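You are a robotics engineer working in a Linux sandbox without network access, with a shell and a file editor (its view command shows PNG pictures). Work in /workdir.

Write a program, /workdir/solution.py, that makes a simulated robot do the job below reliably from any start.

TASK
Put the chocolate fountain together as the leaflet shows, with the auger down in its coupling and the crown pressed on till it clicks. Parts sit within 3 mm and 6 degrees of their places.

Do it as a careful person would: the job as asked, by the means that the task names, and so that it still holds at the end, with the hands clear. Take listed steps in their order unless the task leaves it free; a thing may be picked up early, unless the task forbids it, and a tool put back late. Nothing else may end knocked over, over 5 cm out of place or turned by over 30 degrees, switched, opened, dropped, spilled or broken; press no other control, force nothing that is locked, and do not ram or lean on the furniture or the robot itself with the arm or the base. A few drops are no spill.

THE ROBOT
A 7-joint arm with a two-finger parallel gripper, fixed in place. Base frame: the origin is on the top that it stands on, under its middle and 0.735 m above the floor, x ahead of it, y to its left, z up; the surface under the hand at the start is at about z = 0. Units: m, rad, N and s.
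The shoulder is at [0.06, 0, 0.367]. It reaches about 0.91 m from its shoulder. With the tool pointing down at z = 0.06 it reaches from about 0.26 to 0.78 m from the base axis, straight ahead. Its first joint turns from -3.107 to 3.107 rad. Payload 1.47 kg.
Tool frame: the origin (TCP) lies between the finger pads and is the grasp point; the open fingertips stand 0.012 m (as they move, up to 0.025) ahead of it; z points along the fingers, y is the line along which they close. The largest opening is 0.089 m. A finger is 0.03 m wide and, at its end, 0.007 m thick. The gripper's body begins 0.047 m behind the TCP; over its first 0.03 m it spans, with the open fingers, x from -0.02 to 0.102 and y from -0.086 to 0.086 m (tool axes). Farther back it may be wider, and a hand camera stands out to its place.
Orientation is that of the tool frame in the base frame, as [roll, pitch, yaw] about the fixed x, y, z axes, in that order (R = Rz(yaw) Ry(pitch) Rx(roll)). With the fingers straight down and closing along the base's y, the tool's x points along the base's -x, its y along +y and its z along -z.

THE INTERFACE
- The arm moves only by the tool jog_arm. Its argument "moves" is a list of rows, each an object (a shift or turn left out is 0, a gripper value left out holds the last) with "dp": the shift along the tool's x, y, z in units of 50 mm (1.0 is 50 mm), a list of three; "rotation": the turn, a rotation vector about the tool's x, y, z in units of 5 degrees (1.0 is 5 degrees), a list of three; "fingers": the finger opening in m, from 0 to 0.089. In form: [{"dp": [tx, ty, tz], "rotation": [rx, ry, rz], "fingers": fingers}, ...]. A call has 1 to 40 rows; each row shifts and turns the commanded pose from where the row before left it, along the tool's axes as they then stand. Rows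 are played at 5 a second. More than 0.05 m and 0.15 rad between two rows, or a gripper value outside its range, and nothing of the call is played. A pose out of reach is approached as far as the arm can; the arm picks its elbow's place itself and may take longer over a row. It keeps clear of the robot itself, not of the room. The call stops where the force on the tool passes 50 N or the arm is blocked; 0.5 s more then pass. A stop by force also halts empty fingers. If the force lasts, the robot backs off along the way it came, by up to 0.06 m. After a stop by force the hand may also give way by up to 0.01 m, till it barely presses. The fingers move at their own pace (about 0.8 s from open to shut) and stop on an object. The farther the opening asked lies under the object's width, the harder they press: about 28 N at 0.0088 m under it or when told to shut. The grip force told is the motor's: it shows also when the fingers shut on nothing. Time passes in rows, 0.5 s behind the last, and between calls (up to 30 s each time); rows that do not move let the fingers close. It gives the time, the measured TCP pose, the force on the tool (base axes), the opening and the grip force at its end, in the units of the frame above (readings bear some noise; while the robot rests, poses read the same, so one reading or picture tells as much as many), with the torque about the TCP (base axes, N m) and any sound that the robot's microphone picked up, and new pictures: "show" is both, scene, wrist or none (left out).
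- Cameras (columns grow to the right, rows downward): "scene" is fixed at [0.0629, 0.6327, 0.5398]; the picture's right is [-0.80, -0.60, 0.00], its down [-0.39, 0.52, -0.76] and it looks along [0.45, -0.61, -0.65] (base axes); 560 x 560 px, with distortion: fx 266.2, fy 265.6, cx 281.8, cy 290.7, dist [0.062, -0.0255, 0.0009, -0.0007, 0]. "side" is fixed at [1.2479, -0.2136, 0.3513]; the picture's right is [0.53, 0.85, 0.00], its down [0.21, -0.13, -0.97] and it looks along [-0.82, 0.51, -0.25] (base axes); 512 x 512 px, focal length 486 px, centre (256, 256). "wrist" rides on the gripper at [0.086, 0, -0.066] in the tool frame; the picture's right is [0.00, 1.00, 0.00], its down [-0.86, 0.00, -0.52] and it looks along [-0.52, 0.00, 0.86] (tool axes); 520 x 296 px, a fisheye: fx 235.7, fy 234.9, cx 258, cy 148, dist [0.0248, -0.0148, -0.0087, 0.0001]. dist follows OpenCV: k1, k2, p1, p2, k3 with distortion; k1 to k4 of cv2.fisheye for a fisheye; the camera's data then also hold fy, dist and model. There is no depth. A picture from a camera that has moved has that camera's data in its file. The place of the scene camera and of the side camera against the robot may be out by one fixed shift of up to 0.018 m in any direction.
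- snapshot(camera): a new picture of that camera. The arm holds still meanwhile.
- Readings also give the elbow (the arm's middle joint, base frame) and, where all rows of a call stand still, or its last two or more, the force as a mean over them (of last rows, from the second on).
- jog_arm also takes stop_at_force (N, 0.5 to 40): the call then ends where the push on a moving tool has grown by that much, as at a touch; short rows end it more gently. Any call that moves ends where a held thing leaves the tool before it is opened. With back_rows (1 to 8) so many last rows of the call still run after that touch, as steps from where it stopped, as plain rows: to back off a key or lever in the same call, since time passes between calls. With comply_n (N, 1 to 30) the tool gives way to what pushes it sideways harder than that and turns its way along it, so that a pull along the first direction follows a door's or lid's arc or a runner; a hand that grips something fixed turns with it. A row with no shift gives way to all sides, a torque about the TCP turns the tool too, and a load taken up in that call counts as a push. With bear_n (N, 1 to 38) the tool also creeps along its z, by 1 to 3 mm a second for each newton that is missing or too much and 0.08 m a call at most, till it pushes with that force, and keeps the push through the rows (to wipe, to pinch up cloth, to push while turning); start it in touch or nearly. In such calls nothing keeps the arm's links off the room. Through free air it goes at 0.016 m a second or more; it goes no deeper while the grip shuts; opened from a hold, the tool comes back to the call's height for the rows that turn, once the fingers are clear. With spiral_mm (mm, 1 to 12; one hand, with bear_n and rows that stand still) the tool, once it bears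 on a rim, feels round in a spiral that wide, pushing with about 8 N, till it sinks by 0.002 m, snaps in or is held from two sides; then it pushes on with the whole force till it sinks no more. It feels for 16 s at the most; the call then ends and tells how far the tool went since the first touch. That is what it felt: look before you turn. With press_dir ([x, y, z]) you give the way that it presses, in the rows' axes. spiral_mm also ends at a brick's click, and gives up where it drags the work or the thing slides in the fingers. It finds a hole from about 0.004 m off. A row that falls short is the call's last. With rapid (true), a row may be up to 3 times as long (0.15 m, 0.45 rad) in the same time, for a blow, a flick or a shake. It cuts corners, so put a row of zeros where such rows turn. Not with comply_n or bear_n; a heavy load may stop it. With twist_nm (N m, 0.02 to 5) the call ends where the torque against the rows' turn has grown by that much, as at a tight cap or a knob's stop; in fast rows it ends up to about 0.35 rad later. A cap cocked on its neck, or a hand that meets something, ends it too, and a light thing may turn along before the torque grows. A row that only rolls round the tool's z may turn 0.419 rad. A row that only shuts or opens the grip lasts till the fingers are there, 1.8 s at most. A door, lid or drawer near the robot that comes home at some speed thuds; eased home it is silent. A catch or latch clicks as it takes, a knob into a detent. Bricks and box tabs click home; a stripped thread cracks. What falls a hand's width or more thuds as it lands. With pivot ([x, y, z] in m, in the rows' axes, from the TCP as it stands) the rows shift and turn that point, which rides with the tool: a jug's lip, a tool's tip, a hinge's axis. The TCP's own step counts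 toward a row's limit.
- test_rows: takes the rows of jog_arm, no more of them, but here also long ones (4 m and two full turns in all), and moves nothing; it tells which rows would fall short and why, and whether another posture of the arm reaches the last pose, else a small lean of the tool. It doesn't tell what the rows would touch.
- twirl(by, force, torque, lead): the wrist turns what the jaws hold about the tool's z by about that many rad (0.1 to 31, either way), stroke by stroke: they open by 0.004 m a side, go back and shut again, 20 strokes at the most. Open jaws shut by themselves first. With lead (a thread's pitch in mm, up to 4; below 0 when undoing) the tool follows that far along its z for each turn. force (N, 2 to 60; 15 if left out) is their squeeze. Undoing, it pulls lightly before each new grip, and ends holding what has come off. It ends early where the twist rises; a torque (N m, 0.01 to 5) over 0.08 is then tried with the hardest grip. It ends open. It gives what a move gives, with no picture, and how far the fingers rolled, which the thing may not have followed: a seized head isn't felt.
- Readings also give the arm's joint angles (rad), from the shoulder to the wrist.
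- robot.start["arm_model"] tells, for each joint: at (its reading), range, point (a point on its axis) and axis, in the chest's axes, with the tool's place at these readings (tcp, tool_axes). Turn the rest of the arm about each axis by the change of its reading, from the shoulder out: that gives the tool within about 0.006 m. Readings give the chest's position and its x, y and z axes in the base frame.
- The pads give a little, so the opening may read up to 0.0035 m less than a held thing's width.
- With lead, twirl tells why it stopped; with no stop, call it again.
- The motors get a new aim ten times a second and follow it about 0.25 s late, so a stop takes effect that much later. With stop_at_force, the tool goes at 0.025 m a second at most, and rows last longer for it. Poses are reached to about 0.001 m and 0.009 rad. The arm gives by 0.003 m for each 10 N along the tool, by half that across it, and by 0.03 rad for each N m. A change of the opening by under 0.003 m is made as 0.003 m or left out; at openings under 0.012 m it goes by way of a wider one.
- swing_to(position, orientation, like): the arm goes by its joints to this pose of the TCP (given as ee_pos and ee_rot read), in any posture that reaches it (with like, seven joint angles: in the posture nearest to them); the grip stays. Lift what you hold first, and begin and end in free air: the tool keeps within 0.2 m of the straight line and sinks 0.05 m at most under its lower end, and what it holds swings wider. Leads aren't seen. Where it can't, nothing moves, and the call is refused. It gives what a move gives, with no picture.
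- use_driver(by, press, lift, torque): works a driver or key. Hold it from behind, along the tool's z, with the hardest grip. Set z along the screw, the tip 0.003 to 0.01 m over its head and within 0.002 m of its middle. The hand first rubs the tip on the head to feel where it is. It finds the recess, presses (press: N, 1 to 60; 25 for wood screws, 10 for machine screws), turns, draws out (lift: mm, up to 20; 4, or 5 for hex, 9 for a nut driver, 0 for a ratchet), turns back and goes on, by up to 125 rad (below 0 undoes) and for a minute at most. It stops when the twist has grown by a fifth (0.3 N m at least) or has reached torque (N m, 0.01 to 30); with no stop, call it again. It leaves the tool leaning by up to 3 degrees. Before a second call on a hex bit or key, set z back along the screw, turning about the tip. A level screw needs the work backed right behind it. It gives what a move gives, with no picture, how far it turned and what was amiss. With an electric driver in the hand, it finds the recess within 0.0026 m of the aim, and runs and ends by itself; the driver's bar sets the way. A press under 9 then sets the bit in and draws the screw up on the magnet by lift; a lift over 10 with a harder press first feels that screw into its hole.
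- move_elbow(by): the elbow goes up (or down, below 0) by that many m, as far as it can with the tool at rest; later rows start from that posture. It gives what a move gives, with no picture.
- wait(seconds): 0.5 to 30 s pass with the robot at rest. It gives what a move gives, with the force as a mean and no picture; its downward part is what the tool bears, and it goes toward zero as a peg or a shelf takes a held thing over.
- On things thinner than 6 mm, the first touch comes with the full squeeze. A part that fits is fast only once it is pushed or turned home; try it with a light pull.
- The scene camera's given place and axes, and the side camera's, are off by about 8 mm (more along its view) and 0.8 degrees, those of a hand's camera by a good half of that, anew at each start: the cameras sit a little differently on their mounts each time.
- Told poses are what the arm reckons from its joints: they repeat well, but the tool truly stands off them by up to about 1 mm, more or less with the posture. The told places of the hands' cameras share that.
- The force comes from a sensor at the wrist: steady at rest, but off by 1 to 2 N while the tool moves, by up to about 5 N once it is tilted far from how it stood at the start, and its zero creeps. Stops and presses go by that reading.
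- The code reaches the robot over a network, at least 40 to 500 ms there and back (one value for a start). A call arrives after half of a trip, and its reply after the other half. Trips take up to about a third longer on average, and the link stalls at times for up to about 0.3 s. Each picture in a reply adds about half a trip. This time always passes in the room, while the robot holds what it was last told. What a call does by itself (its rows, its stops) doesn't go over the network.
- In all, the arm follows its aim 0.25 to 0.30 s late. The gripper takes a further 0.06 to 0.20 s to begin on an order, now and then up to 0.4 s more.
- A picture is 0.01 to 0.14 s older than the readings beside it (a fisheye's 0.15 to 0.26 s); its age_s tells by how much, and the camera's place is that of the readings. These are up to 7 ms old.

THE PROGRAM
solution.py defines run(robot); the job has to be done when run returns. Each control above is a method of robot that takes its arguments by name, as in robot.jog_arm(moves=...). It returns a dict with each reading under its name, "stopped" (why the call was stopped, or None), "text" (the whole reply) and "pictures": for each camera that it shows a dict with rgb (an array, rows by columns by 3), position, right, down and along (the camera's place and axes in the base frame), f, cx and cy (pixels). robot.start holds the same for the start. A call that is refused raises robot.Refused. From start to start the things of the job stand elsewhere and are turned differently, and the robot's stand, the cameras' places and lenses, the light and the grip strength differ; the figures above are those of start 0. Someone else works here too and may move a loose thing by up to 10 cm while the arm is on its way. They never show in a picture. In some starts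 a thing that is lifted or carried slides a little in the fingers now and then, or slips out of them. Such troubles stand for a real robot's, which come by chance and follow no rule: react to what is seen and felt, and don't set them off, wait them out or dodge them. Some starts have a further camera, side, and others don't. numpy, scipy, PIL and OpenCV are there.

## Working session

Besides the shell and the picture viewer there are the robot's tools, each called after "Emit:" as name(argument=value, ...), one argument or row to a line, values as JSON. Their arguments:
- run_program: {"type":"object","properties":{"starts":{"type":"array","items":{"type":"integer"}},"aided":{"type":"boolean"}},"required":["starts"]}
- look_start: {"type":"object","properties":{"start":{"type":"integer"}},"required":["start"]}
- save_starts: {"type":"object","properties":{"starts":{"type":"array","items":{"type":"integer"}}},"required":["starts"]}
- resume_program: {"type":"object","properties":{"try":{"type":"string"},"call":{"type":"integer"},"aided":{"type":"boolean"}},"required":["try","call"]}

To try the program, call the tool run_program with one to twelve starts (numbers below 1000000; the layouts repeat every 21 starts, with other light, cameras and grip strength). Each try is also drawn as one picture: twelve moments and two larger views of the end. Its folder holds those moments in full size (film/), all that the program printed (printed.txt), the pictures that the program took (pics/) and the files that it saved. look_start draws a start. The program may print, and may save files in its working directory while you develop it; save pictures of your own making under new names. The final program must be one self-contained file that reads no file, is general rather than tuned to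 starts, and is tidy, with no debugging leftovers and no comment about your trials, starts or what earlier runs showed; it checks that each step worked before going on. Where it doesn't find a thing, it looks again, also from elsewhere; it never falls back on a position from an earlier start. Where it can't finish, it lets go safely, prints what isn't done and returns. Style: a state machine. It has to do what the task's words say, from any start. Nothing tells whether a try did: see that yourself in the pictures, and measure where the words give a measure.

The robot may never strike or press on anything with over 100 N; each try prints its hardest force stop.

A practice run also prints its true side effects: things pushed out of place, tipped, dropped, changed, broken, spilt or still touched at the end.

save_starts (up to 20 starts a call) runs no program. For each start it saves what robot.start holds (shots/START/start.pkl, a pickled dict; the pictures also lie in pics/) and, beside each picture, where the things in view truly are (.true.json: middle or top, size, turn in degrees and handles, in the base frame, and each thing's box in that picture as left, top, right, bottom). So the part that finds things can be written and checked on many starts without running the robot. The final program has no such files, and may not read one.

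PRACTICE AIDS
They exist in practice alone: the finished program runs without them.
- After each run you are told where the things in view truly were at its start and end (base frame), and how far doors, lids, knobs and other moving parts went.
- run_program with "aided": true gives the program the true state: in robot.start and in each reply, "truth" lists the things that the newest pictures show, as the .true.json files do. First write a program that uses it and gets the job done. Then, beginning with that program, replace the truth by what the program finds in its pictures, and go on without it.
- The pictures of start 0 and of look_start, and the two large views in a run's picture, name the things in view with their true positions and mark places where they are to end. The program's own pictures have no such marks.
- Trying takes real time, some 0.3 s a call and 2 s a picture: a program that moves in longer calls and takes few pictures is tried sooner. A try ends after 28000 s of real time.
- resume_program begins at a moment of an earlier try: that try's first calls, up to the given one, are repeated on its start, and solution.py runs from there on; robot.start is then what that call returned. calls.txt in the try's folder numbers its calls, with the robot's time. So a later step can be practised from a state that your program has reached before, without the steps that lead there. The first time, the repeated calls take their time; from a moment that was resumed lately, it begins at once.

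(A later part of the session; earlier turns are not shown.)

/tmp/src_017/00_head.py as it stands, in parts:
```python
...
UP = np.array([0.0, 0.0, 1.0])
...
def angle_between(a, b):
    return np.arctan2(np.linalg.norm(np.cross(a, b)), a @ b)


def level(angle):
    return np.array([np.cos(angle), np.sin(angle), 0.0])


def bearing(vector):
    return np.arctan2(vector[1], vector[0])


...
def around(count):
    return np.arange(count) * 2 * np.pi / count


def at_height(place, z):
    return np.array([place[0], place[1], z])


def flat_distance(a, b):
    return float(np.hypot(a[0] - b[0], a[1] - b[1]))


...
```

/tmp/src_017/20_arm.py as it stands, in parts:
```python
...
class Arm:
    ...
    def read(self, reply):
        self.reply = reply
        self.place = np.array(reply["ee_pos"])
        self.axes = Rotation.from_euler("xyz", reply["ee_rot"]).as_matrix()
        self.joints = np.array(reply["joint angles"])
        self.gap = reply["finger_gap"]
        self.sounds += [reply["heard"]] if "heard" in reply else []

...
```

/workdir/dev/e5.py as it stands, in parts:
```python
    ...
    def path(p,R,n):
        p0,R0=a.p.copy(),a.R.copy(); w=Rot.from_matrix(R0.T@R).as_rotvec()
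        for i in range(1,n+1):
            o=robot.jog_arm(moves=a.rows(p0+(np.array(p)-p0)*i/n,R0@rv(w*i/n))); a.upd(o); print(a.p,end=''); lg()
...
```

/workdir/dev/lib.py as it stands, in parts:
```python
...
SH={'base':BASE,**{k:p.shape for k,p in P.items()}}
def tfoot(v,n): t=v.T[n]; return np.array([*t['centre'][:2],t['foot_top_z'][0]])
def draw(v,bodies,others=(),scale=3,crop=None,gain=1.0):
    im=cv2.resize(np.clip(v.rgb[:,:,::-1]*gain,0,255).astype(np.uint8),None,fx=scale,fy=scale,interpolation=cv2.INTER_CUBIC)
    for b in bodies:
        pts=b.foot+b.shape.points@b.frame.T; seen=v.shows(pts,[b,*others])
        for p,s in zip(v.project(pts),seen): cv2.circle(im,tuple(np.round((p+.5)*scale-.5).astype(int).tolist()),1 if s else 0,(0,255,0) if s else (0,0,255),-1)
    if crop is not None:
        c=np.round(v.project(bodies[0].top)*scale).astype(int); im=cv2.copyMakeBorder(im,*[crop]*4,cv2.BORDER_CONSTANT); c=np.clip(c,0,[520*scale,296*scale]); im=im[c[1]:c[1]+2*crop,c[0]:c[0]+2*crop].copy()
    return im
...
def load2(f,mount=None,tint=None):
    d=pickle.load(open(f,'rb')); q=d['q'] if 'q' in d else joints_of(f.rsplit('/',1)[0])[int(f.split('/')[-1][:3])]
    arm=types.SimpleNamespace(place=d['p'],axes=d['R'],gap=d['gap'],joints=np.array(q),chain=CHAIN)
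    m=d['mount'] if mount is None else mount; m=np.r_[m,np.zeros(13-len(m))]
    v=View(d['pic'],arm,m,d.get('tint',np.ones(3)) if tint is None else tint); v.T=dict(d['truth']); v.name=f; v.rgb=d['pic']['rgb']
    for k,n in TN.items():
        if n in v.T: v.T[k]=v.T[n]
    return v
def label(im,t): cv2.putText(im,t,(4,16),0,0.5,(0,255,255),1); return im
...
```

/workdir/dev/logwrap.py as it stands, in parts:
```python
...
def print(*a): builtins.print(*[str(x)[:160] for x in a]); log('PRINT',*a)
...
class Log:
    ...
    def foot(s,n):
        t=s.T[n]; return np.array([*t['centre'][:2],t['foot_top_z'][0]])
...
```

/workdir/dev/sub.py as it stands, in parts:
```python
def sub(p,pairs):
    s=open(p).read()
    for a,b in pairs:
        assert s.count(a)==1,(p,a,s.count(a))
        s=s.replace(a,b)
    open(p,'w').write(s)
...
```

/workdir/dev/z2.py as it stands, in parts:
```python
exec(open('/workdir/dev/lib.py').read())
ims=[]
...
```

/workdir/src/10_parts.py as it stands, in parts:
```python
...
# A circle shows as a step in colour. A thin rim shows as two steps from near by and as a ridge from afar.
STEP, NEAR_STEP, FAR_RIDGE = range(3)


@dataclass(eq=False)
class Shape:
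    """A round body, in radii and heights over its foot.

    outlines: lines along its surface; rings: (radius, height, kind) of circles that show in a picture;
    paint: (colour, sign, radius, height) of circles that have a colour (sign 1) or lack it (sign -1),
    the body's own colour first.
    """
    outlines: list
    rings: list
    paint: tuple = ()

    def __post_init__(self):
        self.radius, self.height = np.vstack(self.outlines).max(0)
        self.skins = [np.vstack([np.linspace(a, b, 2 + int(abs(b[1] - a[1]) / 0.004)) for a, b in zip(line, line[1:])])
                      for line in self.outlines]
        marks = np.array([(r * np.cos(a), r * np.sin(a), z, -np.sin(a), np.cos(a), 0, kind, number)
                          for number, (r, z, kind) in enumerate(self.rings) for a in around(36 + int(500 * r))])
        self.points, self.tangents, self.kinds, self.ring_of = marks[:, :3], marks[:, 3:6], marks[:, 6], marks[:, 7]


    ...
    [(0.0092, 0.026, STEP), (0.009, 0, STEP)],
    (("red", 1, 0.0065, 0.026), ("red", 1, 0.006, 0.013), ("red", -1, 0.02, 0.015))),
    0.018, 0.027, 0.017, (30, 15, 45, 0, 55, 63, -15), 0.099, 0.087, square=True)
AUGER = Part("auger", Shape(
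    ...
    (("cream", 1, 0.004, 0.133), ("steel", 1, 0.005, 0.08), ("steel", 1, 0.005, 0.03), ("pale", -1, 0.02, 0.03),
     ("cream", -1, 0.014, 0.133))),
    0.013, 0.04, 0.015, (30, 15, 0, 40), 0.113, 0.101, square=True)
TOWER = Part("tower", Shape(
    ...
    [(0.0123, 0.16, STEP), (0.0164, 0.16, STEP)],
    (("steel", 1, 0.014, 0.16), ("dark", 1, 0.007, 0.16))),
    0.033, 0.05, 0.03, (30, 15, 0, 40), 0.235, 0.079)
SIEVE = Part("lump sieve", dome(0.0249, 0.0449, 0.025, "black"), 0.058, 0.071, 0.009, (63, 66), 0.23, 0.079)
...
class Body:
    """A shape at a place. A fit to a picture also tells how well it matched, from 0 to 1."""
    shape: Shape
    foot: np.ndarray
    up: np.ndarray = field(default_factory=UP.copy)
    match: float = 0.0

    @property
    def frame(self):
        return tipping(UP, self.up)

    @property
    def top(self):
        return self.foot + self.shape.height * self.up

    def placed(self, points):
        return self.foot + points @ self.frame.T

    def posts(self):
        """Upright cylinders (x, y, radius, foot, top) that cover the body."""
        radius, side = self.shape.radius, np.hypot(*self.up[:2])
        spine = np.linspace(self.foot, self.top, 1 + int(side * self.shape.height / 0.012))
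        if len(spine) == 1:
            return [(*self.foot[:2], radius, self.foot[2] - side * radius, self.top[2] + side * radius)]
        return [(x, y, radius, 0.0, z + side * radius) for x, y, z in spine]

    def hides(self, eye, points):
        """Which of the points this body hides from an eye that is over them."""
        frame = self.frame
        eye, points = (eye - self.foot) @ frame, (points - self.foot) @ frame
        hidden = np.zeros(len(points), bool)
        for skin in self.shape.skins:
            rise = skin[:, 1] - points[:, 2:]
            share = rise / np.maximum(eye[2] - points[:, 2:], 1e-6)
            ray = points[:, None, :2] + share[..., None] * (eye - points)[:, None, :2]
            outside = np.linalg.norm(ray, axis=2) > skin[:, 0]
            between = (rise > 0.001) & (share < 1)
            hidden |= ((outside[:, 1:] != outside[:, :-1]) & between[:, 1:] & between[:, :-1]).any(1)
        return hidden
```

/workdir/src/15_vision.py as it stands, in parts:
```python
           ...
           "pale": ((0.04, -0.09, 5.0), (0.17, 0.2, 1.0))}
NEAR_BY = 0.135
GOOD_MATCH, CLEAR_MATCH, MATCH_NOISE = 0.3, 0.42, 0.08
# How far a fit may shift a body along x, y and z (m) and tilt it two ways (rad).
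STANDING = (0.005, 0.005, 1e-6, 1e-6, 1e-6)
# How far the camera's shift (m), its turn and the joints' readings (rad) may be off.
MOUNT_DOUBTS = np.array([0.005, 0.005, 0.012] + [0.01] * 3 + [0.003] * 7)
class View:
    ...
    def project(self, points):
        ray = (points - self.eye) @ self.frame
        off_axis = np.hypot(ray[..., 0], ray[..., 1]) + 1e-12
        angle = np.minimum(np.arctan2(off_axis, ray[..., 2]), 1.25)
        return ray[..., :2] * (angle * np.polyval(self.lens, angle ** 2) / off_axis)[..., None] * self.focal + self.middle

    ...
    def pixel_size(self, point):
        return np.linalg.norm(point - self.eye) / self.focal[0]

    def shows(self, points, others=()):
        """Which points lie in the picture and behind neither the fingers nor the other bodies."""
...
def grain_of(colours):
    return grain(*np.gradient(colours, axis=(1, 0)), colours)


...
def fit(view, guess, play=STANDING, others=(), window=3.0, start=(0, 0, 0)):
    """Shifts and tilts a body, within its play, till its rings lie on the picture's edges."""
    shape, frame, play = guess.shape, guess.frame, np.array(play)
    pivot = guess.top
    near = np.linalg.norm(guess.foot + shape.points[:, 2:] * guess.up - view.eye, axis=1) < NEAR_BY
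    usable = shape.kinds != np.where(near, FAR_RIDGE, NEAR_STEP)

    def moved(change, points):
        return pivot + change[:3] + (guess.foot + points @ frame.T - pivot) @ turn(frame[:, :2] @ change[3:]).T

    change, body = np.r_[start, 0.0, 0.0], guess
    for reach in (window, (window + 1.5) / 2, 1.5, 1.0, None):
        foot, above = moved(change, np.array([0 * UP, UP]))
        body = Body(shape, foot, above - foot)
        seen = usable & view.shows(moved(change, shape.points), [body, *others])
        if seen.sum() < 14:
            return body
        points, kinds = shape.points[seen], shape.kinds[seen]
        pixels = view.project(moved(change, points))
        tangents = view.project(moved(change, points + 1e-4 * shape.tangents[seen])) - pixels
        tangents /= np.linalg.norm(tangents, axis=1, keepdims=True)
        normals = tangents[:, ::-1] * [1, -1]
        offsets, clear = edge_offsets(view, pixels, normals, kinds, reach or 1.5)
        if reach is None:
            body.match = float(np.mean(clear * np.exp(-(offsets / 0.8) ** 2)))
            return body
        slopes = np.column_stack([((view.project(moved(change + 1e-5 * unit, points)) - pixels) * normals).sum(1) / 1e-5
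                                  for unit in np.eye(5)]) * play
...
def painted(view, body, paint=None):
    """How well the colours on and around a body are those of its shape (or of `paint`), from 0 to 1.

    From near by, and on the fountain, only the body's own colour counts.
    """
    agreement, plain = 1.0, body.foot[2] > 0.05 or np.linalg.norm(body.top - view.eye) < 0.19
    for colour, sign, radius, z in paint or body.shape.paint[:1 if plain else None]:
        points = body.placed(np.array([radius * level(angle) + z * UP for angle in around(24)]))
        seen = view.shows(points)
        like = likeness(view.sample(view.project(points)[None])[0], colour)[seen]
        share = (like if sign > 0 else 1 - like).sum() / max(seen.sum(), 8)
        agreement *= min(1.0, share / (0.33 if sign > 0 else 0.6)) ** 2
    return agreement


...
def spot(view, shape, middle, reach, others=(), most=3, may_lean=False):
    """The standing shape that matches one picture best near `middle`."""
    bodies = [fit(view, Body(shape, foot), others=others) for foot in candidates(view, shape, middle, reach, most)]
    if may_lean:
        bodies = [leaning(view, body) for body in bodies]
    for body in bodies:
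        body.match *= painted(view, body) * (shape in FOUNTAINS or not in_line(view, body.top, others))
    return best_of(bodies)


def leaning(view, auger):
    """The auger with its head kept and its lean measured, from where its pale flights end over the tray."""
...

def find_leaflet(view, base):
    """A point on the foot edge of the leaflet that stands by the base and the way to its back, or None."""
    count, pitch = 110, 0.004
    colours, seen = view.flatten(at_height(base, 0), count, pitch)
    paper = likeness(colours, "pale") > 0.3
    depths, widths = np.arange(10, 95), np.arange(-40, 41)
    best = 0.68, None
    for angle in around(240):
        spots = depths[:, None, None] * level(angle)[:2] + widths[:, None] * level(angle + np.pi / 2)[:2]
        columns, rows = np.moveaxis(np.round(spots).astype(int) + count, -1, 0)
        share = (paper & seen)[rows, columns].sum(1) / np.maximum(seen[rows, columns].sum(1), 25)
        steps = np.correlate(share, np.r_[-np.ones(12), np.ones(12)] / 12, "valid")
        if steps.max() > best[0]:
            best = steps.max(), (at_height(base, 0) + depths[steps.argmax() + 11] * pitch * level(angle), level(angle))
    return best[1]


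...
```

View /tmp/a.png

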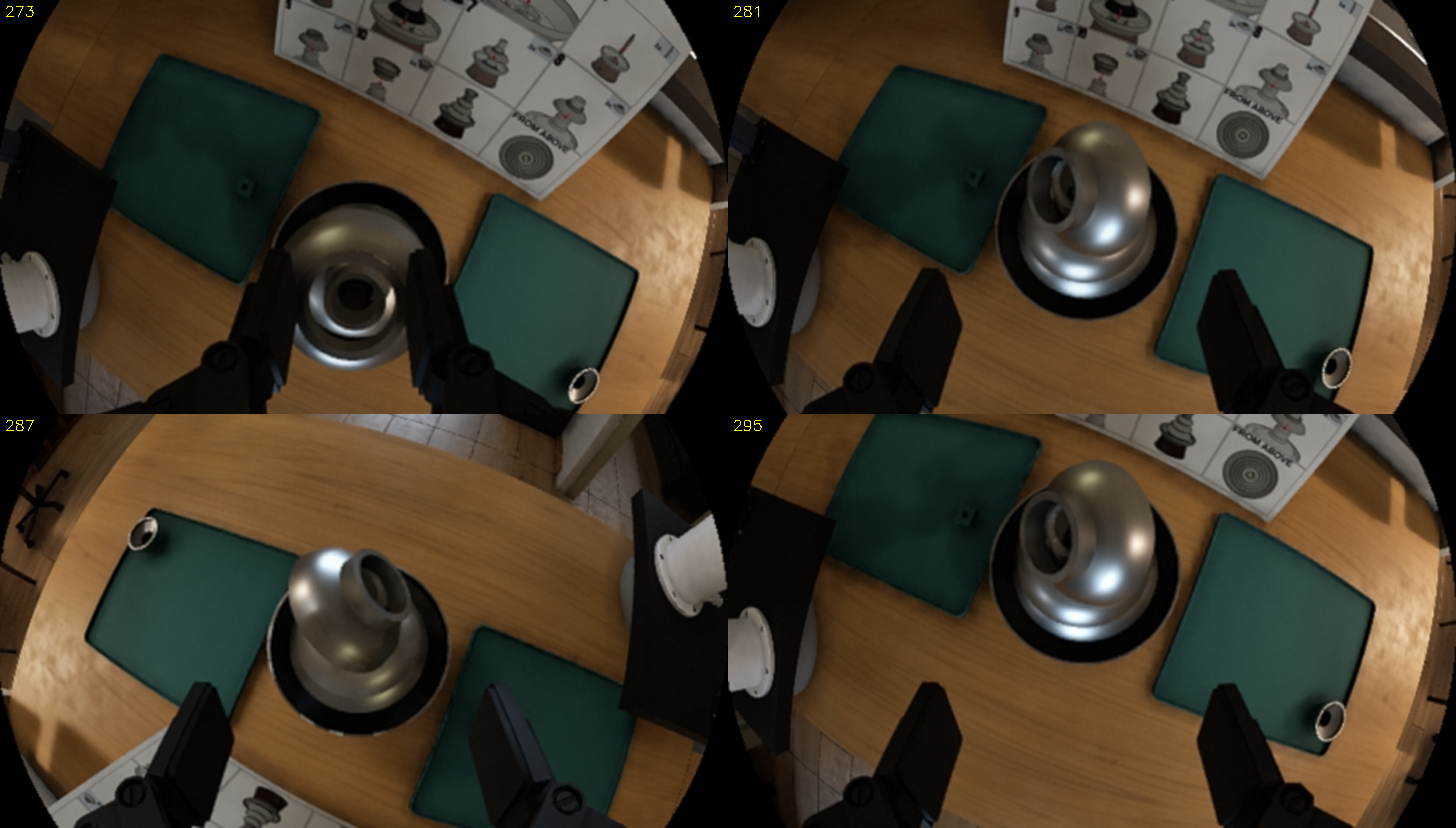

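```bash
cd /workdir; ls runs | sed 's/_.*//' | sort | uniq -c | tr '\n' ' '; echo; for d in runs/01[2-9]_start*; do [ -f $d/log.txt ] && grep -E "EVENT inhand.*left the tool|^STATE (lift|carry|seat)|EVENT moved.* [1-9][0-9]+ tcp" $d/log.txt | grep -B1 -A1 "left the tool" | grep -v "^--" | awk -v d=$d '/left the tool/{print d, prev, "|", $0} {prev=$1" "$2" "$(NF-4)}' | cut -c6-175; done
```

```text
      1 004       1 005       1 006       1 007       1 008       1 009       1 010       6 011       1 012       2 013       4 014       8 015      12 016      12 017      12 019 
015_start18 STATE carry 504.4 | EVENT inhand crown 319 506.7 [-44.4, -38.7, 56.9] tilt 0 [0.125, -0.197, 0.019] gap 0.0436 the held thing left the tool; the commanded pos
016_start17 STATE carry 195.6 | EVENT inhand tower 135 197.8 [-33.5, -175.5, 203.0] tilt 90 [0.169, 0.365, 0.029] gap 0.0203 the held thing left the tool; the commanded p
017_start29 STATE carry 116.8 | EVENT inhand basin 49 119.4 [-40.8, -35.0, 117.7] tilt 0 [0.123, 0.333, 0.023] gap 0.0458 the held thing left the tool; the commanded pose
017_start30 STATE seat 421.6 | EVENT inhand medium tier 273 452.1 [-54.2, -1.9, 60.5] tilt 1 [0.495, 0.198, 0.163] gap 0.0357 stopped in row 1: the held thing left the to
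017_start33 STATE carry 88.8 | EVENT inhand basin 44 90.6 [-79.8, -1.6, 159.5] tilt 0 [0.823, -0.262, 0.023] gap 0.046 the held thing left the tool; the commanded pose is
017_start33 STATE carry 425.1 | EVENT inhand crown 337 427.0 [-52.1, -18.9, 61.9] tilt 0 [0.159, -0.213, 0.019] gap 0.0439 the held thing left the tool; the commanded pos
019_start116 STATE carry 302.2 | EVENT inhand large tier 201 304.1 [-42.9, 37.9, 43.8] tilt 0 [0.696, -0.226, 0.019] gap 0.0405 the held thing left the tool; the commande
019_start22 STATE carry 336.4 | EVENT inhand large tier 203 338.7 [-40.4, 54.4, 44.1] tilt 0 [0.324, -0.594, 0.019] gap 0.0413 the held thing left the tool; the commanded
019_start25 STATE seat 377.5 | EVENT inhand small tier 275 378.2 [-16.3, -5.6, 20.8] tilt 47 [0.456, 0.256, 0.23] gap 0.0312 stopped in row 2: the held thing left the too
019_start27 STATE carry 366.1 | EVENT inhand medium tier 233 369.2 [-93.8, -23.9, 93.4] tilt 0 [0.196, -0.309, 0.019] gap 0.0356 the held thing left the tool; the command
019_start27 STATE carry 451.9 | EVENT inhand small tier 294 455.8 [-61.8, 21.5, 219.5] tilt 10 [0.356, -0.19, 0.025] gap 0.0308 the held thing left the tool; the commande
019_start31 STATE carry 282.6 | EVENT inhand large tier 197 284.7 [-135.7, 45.6, 113.4] tilt 4 [0.575, 0.316, 0.024] gap 0.0407 the held thing left the tool; the commande
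```

```bash
cd /workdir; for d in runs/01[5-9]_start*; do grep -E "^PRINT (lift|carry|seat)" $d/log.txt | sed "s|^|$d |" | cut -c6-120; done | grep -v "019_start21"; ls /workdir /workdir/start0 /workdir/start0/pics
```

```text
015_start11 PRINT lift, lump sieve: it slid in the fingers
015_start11 PRINT lift, lump sieve: it slid in the fingers
015_start11 PRINT lift, lump sieve: it slid in the fingers
015_start12 PRINT lift, medium tier: a move was stopped: stopped in row 3: the held thing left the tool; the comman
015_start18 PRINT lift, lump sieve: it slid in the fingers
015_start18 PRINT carry, crown: a swing was stopped: the held thing left the tool; the commanded pose is now the me
015_start9 PRINT lift, lump sieve: it slid in the fingers
016_start14 PRINT carry, basin: the fountain is not where it was
016_start14 PRINT carry, basin: the fountain is not where it was
016_start14 PRINT carry, basin: the fountain is not where it was
016_start14 PRINT carry, basin: the fountain is not where it was
016_start14 PRINT carry, basin: the fountain is not where it was
016_start14 PRINT carry, basin: the fountain is not where it was
016_start14 PRINT carry, basin: the fountain is not where it was
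016_start14 PRINT carry, basin: the fountain is not where it was
016_start15 PRINT carry, basin: the fountain is not where it was
016_start15 PRINT lift, basin: a move was stopped: stopped in row 3: the held thing left the tool; the commanded po
016_start15 PRINT carry, basin: the fountain is not where it was
016_start15 PRINT carry, basin: the fountain is not where it was
016_start15 PRINT lift, crown: it slid in the fingers
016_start17 PRINT carry, tower: a swing was stopped: the held thing left the tool; the commanded pose is now the me
016_start19 PRINT carry, basin: the arm has no posture for it
016_start19 PRINT carry, basin: the arm has no posture for it
016_start19 PRINT carry, basin: the fountain is not where it was
016_start19 PRINT carry, basin: the arm has no posture for it
016_start19 PRINT carry, basin: the fountain is not where it was
016_start19 PRINT carry, basin: the fountain is not where it was
016_start20 PRINT carry, basin: the fountain is not where it was
016_start20 PRINT lift, basin: it is not in the fingers
017_start26 PRINT lift, medium tier: a move was stopped: stopped in row 3: the held thing left the tool; the comman
017_start26 PRINT lift, crown: it slid in the fingers
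017_start29 PRINT carry, basin: a swing was stopped: the held thing left the tool; the commanded pose is now the me
017_start30 PRINT seat, medium tier: a move was stopped: stopped in row 1: the held thing left the tool; the comman
017_start33 PRINT carry, basin: a swing was stopped: the held thing left the tool; the commanded pose is now the me
017_start33 PRINT carry, crown: a swing was stopped: the held thing left the tool; the commanded pose is now the me
017_start39 PRINT lift, small tier: a move was stopped: stopped in row 3: the held thing left the tool; the command
019_start116 PRINT carry, large tier: a swing was stopped: the held thing left the tool; the commanded pose is now 
019_start116 PRINT lift, small tier: a move was stopped: stopped in row 3: the held thing left the tool; the comman
019_start22 PRINT carry, large tier: a swing was stopped: the held thing left the tool; the commanded pose is now t
019_start25 PRINT seat, small tier: a move was stopped: stopped in row 2: the held thing left the tool; the command
019_start27 PRINT carry, medium tier: a swing was stopped: the held thing left the tool; the commanded pose is now 
019_start27 PRINT carry, small tier: a swing was stopped: the held thing left the tool; the commanded pose is now t
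019_start31 PRINT carry, large tier: a swing was stopped: the held thing left the tool; the commanded pose is now t
019_start31 PRINT lift, crown: a move was stopped: stopped in row 3: the held thing left the tool; the commanded po
019_start41 PRINT carry, tower: the fountain is not where it was
/workdir:
__pycache__
a1.py
dev
m1.png
m2.png
mont.py
pics
runs
shots
solution.py
src
start0
t1.py
t2.py
tr.py
tr.txt
v1.py

/workdir/start0:
pics

/workdir/start0/pics:
000_scene.json
000_scene.png
000_side.json
000_side.png
000_wrist.json
000_wrist.png
```

```bash
cd /workdir; cp -r src /tmp/src_019; cat dev/sub.py; cat > /tmp/e1.py <<'E'
import sys; sys.path.insert(0,'/workdir/dev')
from sub import *
sub('/workdir/src/10_parts.py',[
('''    the body's own colour first.
    """
    outlines: list
    rings: list
    paint: tuple = ()
''','''    the body's own colour first; flanks: (radius, from, to) of the cylinders that show when it lies.
    """
    outlines: list
    rings: list
    paint: tuple = ()
    flanks: tuple = ()
'''),
('''        marks = np.array([(r * np.cos(a), r * np.sin(a), z, -np.sin(a), np.cos(a), 0, kind, number)
                          for number, (r, z, kind) in enumerate(self.rings) for a in around(36 + int(500 * r))])
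        self.points, self.tangents, self.kinds, self.ring_of = marks[:, :3], marks[:, 3:6], marks[:, 6], marks[:, 7]
''','''        arcs = [arc(r, z, around(36 + int(500 * r)), kind) for r, z, kind in self.rings]
        self.marks, self.ring_of = np.vstack(arcs), np.repeat(np.arange(len(arcs)), [len(marks) for marks in arcs])
        self.points = self.marks[:, :3]


def arc(radius, z, angles, kind=STEP):
    """Marks on a circle. A mark is a point on an edge, the edge's tangent there and its kind."""
    return np.array([(*(radius * level(angle) + z * UP), *level(angle + np.pi / 2), kind) for angle in angles])
'''),
('''    (("red", 1, 0.0065, 0.026), ("red", 1, 0.006, 0.013), ("red", -1, 0.02, 0.015))),
''','''    (("red", 1, 0.0065, 0.026), ("red", 1, 0.006, 0.013), ("red", -1, 0.02, 0.015)),
    ((0.009, 0, 0.026),)),
'''),
('''     ("cream", -1, 0.014, 0.133))),
''','''     ("cream", -1, 0.014, 0.133)),
    ((0.0045, 0, 0.012), (0.0105, 0.014, 0.117), (0.0065, 0.119, 0.133))),
'''),
('''    (("steel", 1, 0.014, 0.16), ("dark", 1, 0.007, 0.16))),
''','''    (("steel", 1, 0.014, 0.16), ("dark", 1, 0.007, 0.16)),
    ((0.0244, 0, 0.05), (0.0217, 0.053, 0.086), (0.019, 0.089, 0.122), (0.0164, 0.125, 0.16))),
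'''),
('''    def placed(self, points):
        return self.foot + points @ self.frame.T
''','''    @property
    def tilt(self):
        return angle_between(self.up, UP)

    @property
    def lowest(self):
        """The height of its lowest point."""
        return self.foot[2] + (np.vstack(self.shape.outlines) @ [-np.sin(self.tilt), self.up[2]]).min()

    def placed(self, points):
        return self.foot + points @ self.frame.T

    def marks(self, eye):
        """The marks of the edges that face an eye, in the body's axes."""
        shape, eye = self.shape, (eye - self.foot) @ self.frame
        near = np.linalg.norm(shape.points[:, 2:] * UP - eye, axis=1) < NEAR_BY
        marks = [shape.marks[(shape.marks[:, 6] != np.where(near, FAR_RIDGE, NEAR_STEP)) & (shape.points[:, 2] < eye[2])]]
        for radius, low, high in shape.flanks if self.tilt > np.radians(20) else ():
            angles = bearing(eye) + np.linspace(-1, 1, 7) * np.arccos(min(1.0, radius / np.hypot(eye[0], eye[1])))
            marks += [arc(radius, z, angles[1:-1]) for z in (low, high)]
            marks += [(*(radius * level(angle) + z * UP), *UP, STEP)
                      for angle in angles[[0, -1]] for z in np.arange(low + 0.002, high, 0.003)]
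        return np.vstack(marks)
'''),
('''STEP, NEAR_STEP, FAR_RIDGE = range(3)
''','''STEP, NEAR_STEP, FAR_RIDGE = range(3)
NEAR_BY = 0.135
'''),
])
sub('/workdir/src/15_vision.py',[
('NEAR_BY = 0.135\n',''),
('''STANDING = (0.005, 0.005, 1e-6, 1e-6, 1e-6)
''','''STANDING, ASKEW = (0.005, 0.005, 1e-6, 1e-6, 1e-6), (0.004, 0.004, 0.004, 0.08, 0.08)
'''),
('''    pivot = guess.top
    near = np.linalg.norm(guess.foot + shape.points[:, 2:] * guess.up - view.eye, axis=1) < NEAR_BY
    usable = shape.kinds != np.where(near, FAR_RIDGE, NEAR_STEP)
''','''    pivot, marks = guess.top, guess.marks(view.eye)
'''),
('''        seen = usable & view.shows(moved(change, shape.points), [body, *others])
        if seen.sum() < 14:
            return body
        points, kinds = shape.points[seen], shape.kinds[seen]
''','''        seen = marks[view.shows(moved(change, marks[:, :3]), [body, *others])]
        if len(seen) < 14:
            return body
        points, kinds = seen[:, :3], seen[:, 6]
'''),
('points + 1e-4 * shape.tangents[seen]','points + 1e-4 * seen[:, 3:6]'),
('''        bodies = [leaning(view, body) for body in bodies]
    for body in bodies:
''','''        bodies = [leaning(view, body) for body in bodies]
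    for body in bodies:
        body.match *= np.exp(-may_lean * flat_distance(body.foot, middle) / 0.05)
'''),
('''def find_leaflet(view, base):''','''def tilted_candidates(views, shape, middle, reach, heights, most=16):
    """The poses, tilted any way, in which a shape with its centre near `middle` agrees best with the pictures' edges."""
    pitch = np.array([0.003, 0.003, 0.006])
    size = np.hypot(shape.radius, shape.height / 2)
    low = np.array([middle[0] - reach, middle[1] - reach, heights[0]])
    cells = np.ceil(np.array([2 * reach, 2 * reach, heights[1] - heights[0]]) / pitch).astype(int)
    margin = (size / pitch).astype(int) + 1
    grid = low + pitch * (np.moveaxis(np.indices(cells + 2 * margin), 0, -1) - margin)
    volumes = []
    for view in views:
        edges = grain_of(view.image)
        edges = cv2.GaussianBlur(np.dstack([edges.real, edges.imag]), (0, 0), 0.0018 / view.pixel_size(middle))
        pixels = view.project(grid).reshape(len(grid), -1, 2).astype(np.float32)
        volumes.append([cv2.remap(edges[..., k], pixels, None, cv2.INTER_LINEAR).reshape(grid.shape[:3]) for k in (0, 1)])
    found, step = [], min(0.3, 0.011 / size)
    for tilt in np.arange(0, np.radians(104 if shape.flanks else 75), 0.22):
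        for heading in around(1 + int(2 * np.pi * np.sin(tilt) / step)):
            up = np.cos(tilt) * UP + np.sin(tilt) * level(heading)
            body = Body(shape, at_height(middle, np.mean(heights)) - shape.height / 2 * up, up)
            score = np.zeros(cells, np.float32)
            for view, (real, imaginary) in zip(views, volumes):
                marks = body.marks(view.eye)
                marks = marks[~body.hides(view.eye, body.placed(marks[:, :3]))]
                marks = marks[::1 + len(marks) // 60]
                points = body.placed(marks[:, :3])
                tangents = view.project(body.placed(marks[:, :3] + 1e-4 * marks[:, 3:6])) - view.project(points)
                ways = -np.exp(2j * np.arctan2(tangents[:, 1], tangents[:, 0])) / max(len(marks), 30)
                corners = margin + np.round((points - (body.foot + body.top) / 2) / pitch).astype(int)
                for way, corner in zip(ways.astype(np.complex64), corners):
                    box = tuple(map(slice, corner, corner + cells))
                    score += way.real * real[box] + way.imag * imaginary[box]
            cell = np.unravel_index(score.argmax(), cells)
            found.append(Body(shape, low + pitch * cell - shape.height / 2 * up, up, score[cell] / len(views)))
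    return sorted(found, key=lambda body: -body.match)[:most]


def settle(views, body):
    """Fits a body with all its play to several pictures in turn; its match is the mean over them."""
    for window in (4, 2):
        for view in views:
            body = fit(view, body, ASKEW, window=window)
    body.match = np.mean([fit(view, body, np.divide(ASKEW, 8), window=1.5).match * painted(view, body) for view in views])
    return body


def find_leaflet(view, base):'''),
('''    agreement, plain = 1.0, body.foot[2] > 0.05 or np.linalg.norm(body.top - view.eye) < 0.19
''','''    agreement, plain = 1.0, body.foot[2] > 0.05 or body.tilt > 0.3 or np.linalg.norm(body.top - view.eye) < 0.19
'''),
('''    From near by, and on the fountain, only the body's own colour counts.''','''    From near by, on the fountain and when it is tilted, only the body's own colour counts.'''),
])
E
python /tmp/e1.py; grep -n "\.kinds\|\.tangents" src/*.py; ls runs/016_start17 | grep -E "search|review" | head -12; ls runs/019_start27 runs/019_start31| grep -E "search|review"
```

```text
def sub(p,pairs):
    s=open(p).read()
    for a,b in pairs:
        assert s.count(a)==1,(p,a,s.count(a))
        s=s.replace(a,b)
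    open(p,'w').write(s)
def between(p,a,b,new):
    s=open(p).read(); i=s.index(a); j=s.index(b,i); open(p,'w').write(s[:i]+new+s[j:])
141_search_tower.pkl
144_search_tower.pkl
147_search_tower.pkl
151_search_tower.pkl
154_search_tower.pkl
157_search_tower.pkl
161_search_tower.pkl
164_search_tower.pkl
168_review_tower.pkl
172_review_tower.pkl
175_search_tower.pkl
179_search_tower.pkl
239_search_medium.pkl
242_search_medium.pkl
300_review_small.pkl
306_review_small.pkl
309_search_small.pkl
312_search_small.pkl
203_search_large.pkl
206_search_large.pkl
320_search_crown.pkl
323_search_crown.pkl
```

```bash
cd /workdir; cat > dev/z3.py <<'E'
exec(open('/workdir/dev/lib.py').read())
cases=[('019_start25','281','287','small',1),('016_start17','141','144','tower',0),('019_start27','309','312','small',0),('019_start31','203','206','large',0),('019_start27','300','306','small',1),('019_start31','320','323','crown',0)]
ims=[]
for r,a,b,k,onf in cases:
    vs=[load2(glob.glob(f'/workdir/runs/{r}/{n}_*.pkl')[0]) for n in (a,b)]
    t=vs[1].T[k]; c=np.array(t['centre']); sh=SH[k]
    t0=time.time()
    if onf: cs=tilted_candidates(vs,sh,tfoot(vs[0],'base'),0.09,(0.09,0.27))
    else: cs=tilted_candidates(vs,sh,at_height(c,0)+[0.05,-0.04,0],0.18,(0.012,0.045))
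    t1=time.time()
    bs=sorted([(settle(vs,b),b) for b in cs],key=lambda x:-x[0].match)
    print(r,k,'true',c*1000,t['tilt'],'time %.1f %.1f'%(t1-t0,time.time()-t1))
    for b,b0 in bs[:4]: print('   ',((b.foot+b.top)/2-c)*1000,'tilt %.1f hd %.0f'%(np.degrees(b.tilt),np.degrees(bearing(b.up))),'m %.2f'%b.match,'coarse %.2f'%b0.match,'low %.0f'%(b.lowest*1000))
    ims+= [label(draw(v,[bs[0][0]],scale=3,crop=180),r) for v in vs]
grid(ims,4)
E
OMP_NUM_THREADS=1 python dev/z3.py
```

```text
019_start25 small true [456. 256. 230.] 47 time 1.1 0.7
    [-0.81 -0.04 -0.18] tilt 46.2 hd -139 m 0.67 coarse 0.48 low 191
    [-0.82 -0.03 -0.15] tilt 46.3 hd -139 m 0.67 coarse 0.43 low 191
    [ -3.   -49.58 -94.71] tilt 65.9 hd -101 m 0.42 coarse 0.38 low 94
    [-0.72  0.29  7.68] tilt 54.1 hd -136 m 0.37 coarse 0.49 low 197
016_start17 tower true [ 87. 280.  26.] 94 time 9.0 1.0
    [ -9.12  -2.25 -11.54] tilt 89.1 hd 123 m 0.56 coarse 0.40 low -11
    [ -8.83  -2.12 -11.24] tilt 89.1 hd 124 m 0.56 coarse 0.45 low -11
    [-11.57  -6.24 -17.12] tilt 93.9 hd 128 m 0.49 coarse 0.44 low -13
    [ 22.   -53.41 -15.69] tilt 35.6 hd 45 m 0.49 coarse 0.41 low -69
019_start27 small true [ 356. -190.   25.] 10 time 1.8 0.7
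    [0.21 0.   0.99] tilt 8.4 hd -168 m 0.70 coarse 0.67 low 5
    [ 0.26 -0.06  0.69] tilt 8.7 hd -168 m 0.70 coarse 0.62 low 5
    [-3.64 -2.17 -3.07] tilt 8.2 hd 36 m 0.61 coarse 0.65 low 2
    [-6.54  0.09  2.81] tilt 20.1 hd -4 m 0.61 coarse 0.58 low 0
019_start31 large true [575. 316.  24.] 4 time 3.0 0.7
    [ 0.3   0.72 -2.44] tilt 5.9 hd -9 m 0.73 coarse 0.61 low 0
    [ 0.27  0.72 -2.  ] tilt 5.8 hd -9 m 0.73 coarse 0.71 low 1
    [ 0.27  0.71 -1.85] tilt 5.8 hd -10 m 0.73 coarse 0.64 low 1
    [ 0.28  0.74 -1.93] tilt 5.8 hd -9 m 0.72 coarse 0.71 low 1
019_start27 small true [ 356. -190.   25.] 10 time 1.1 0.7
    [ 88.83 -15.4   88.31] tilt 69.1 hd -14 m 0.43 coarse 0.57 low 72
    [132.15 -19.61 189.07] tilt 21.6 hd -0 m 0.40 coarse 0.48 low 186
    [ 88.32 -17.59  87.03] tilt 68.8 hd -9 m 0.40 coarse 0.51 low 70
    [133.41 -19.75 189.01] tilt 16.6 hd -6 m 0.39 coarse 0.48 low 189
019_start31 crown true [788. 218.  19.] 0 time 1.5 0.6
    [ 0.06  0.72 -5.24] tilt 3.2 hd 7 m 0.73 coarse 0.56 low -2
    [ 0.06  0.91 -6.59] tilt 4.3 hd -1 m 0.72 coarse 0.62 low -4
    [-0.01  0.76 -5.67] tilt 4.5 hd 4 m 0.72 coarse 0.61 low -3
    [-0.01  0.58 -3.92] tilt 2.5 hd 13 m 0.72 coarse 0.58 low -0
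```

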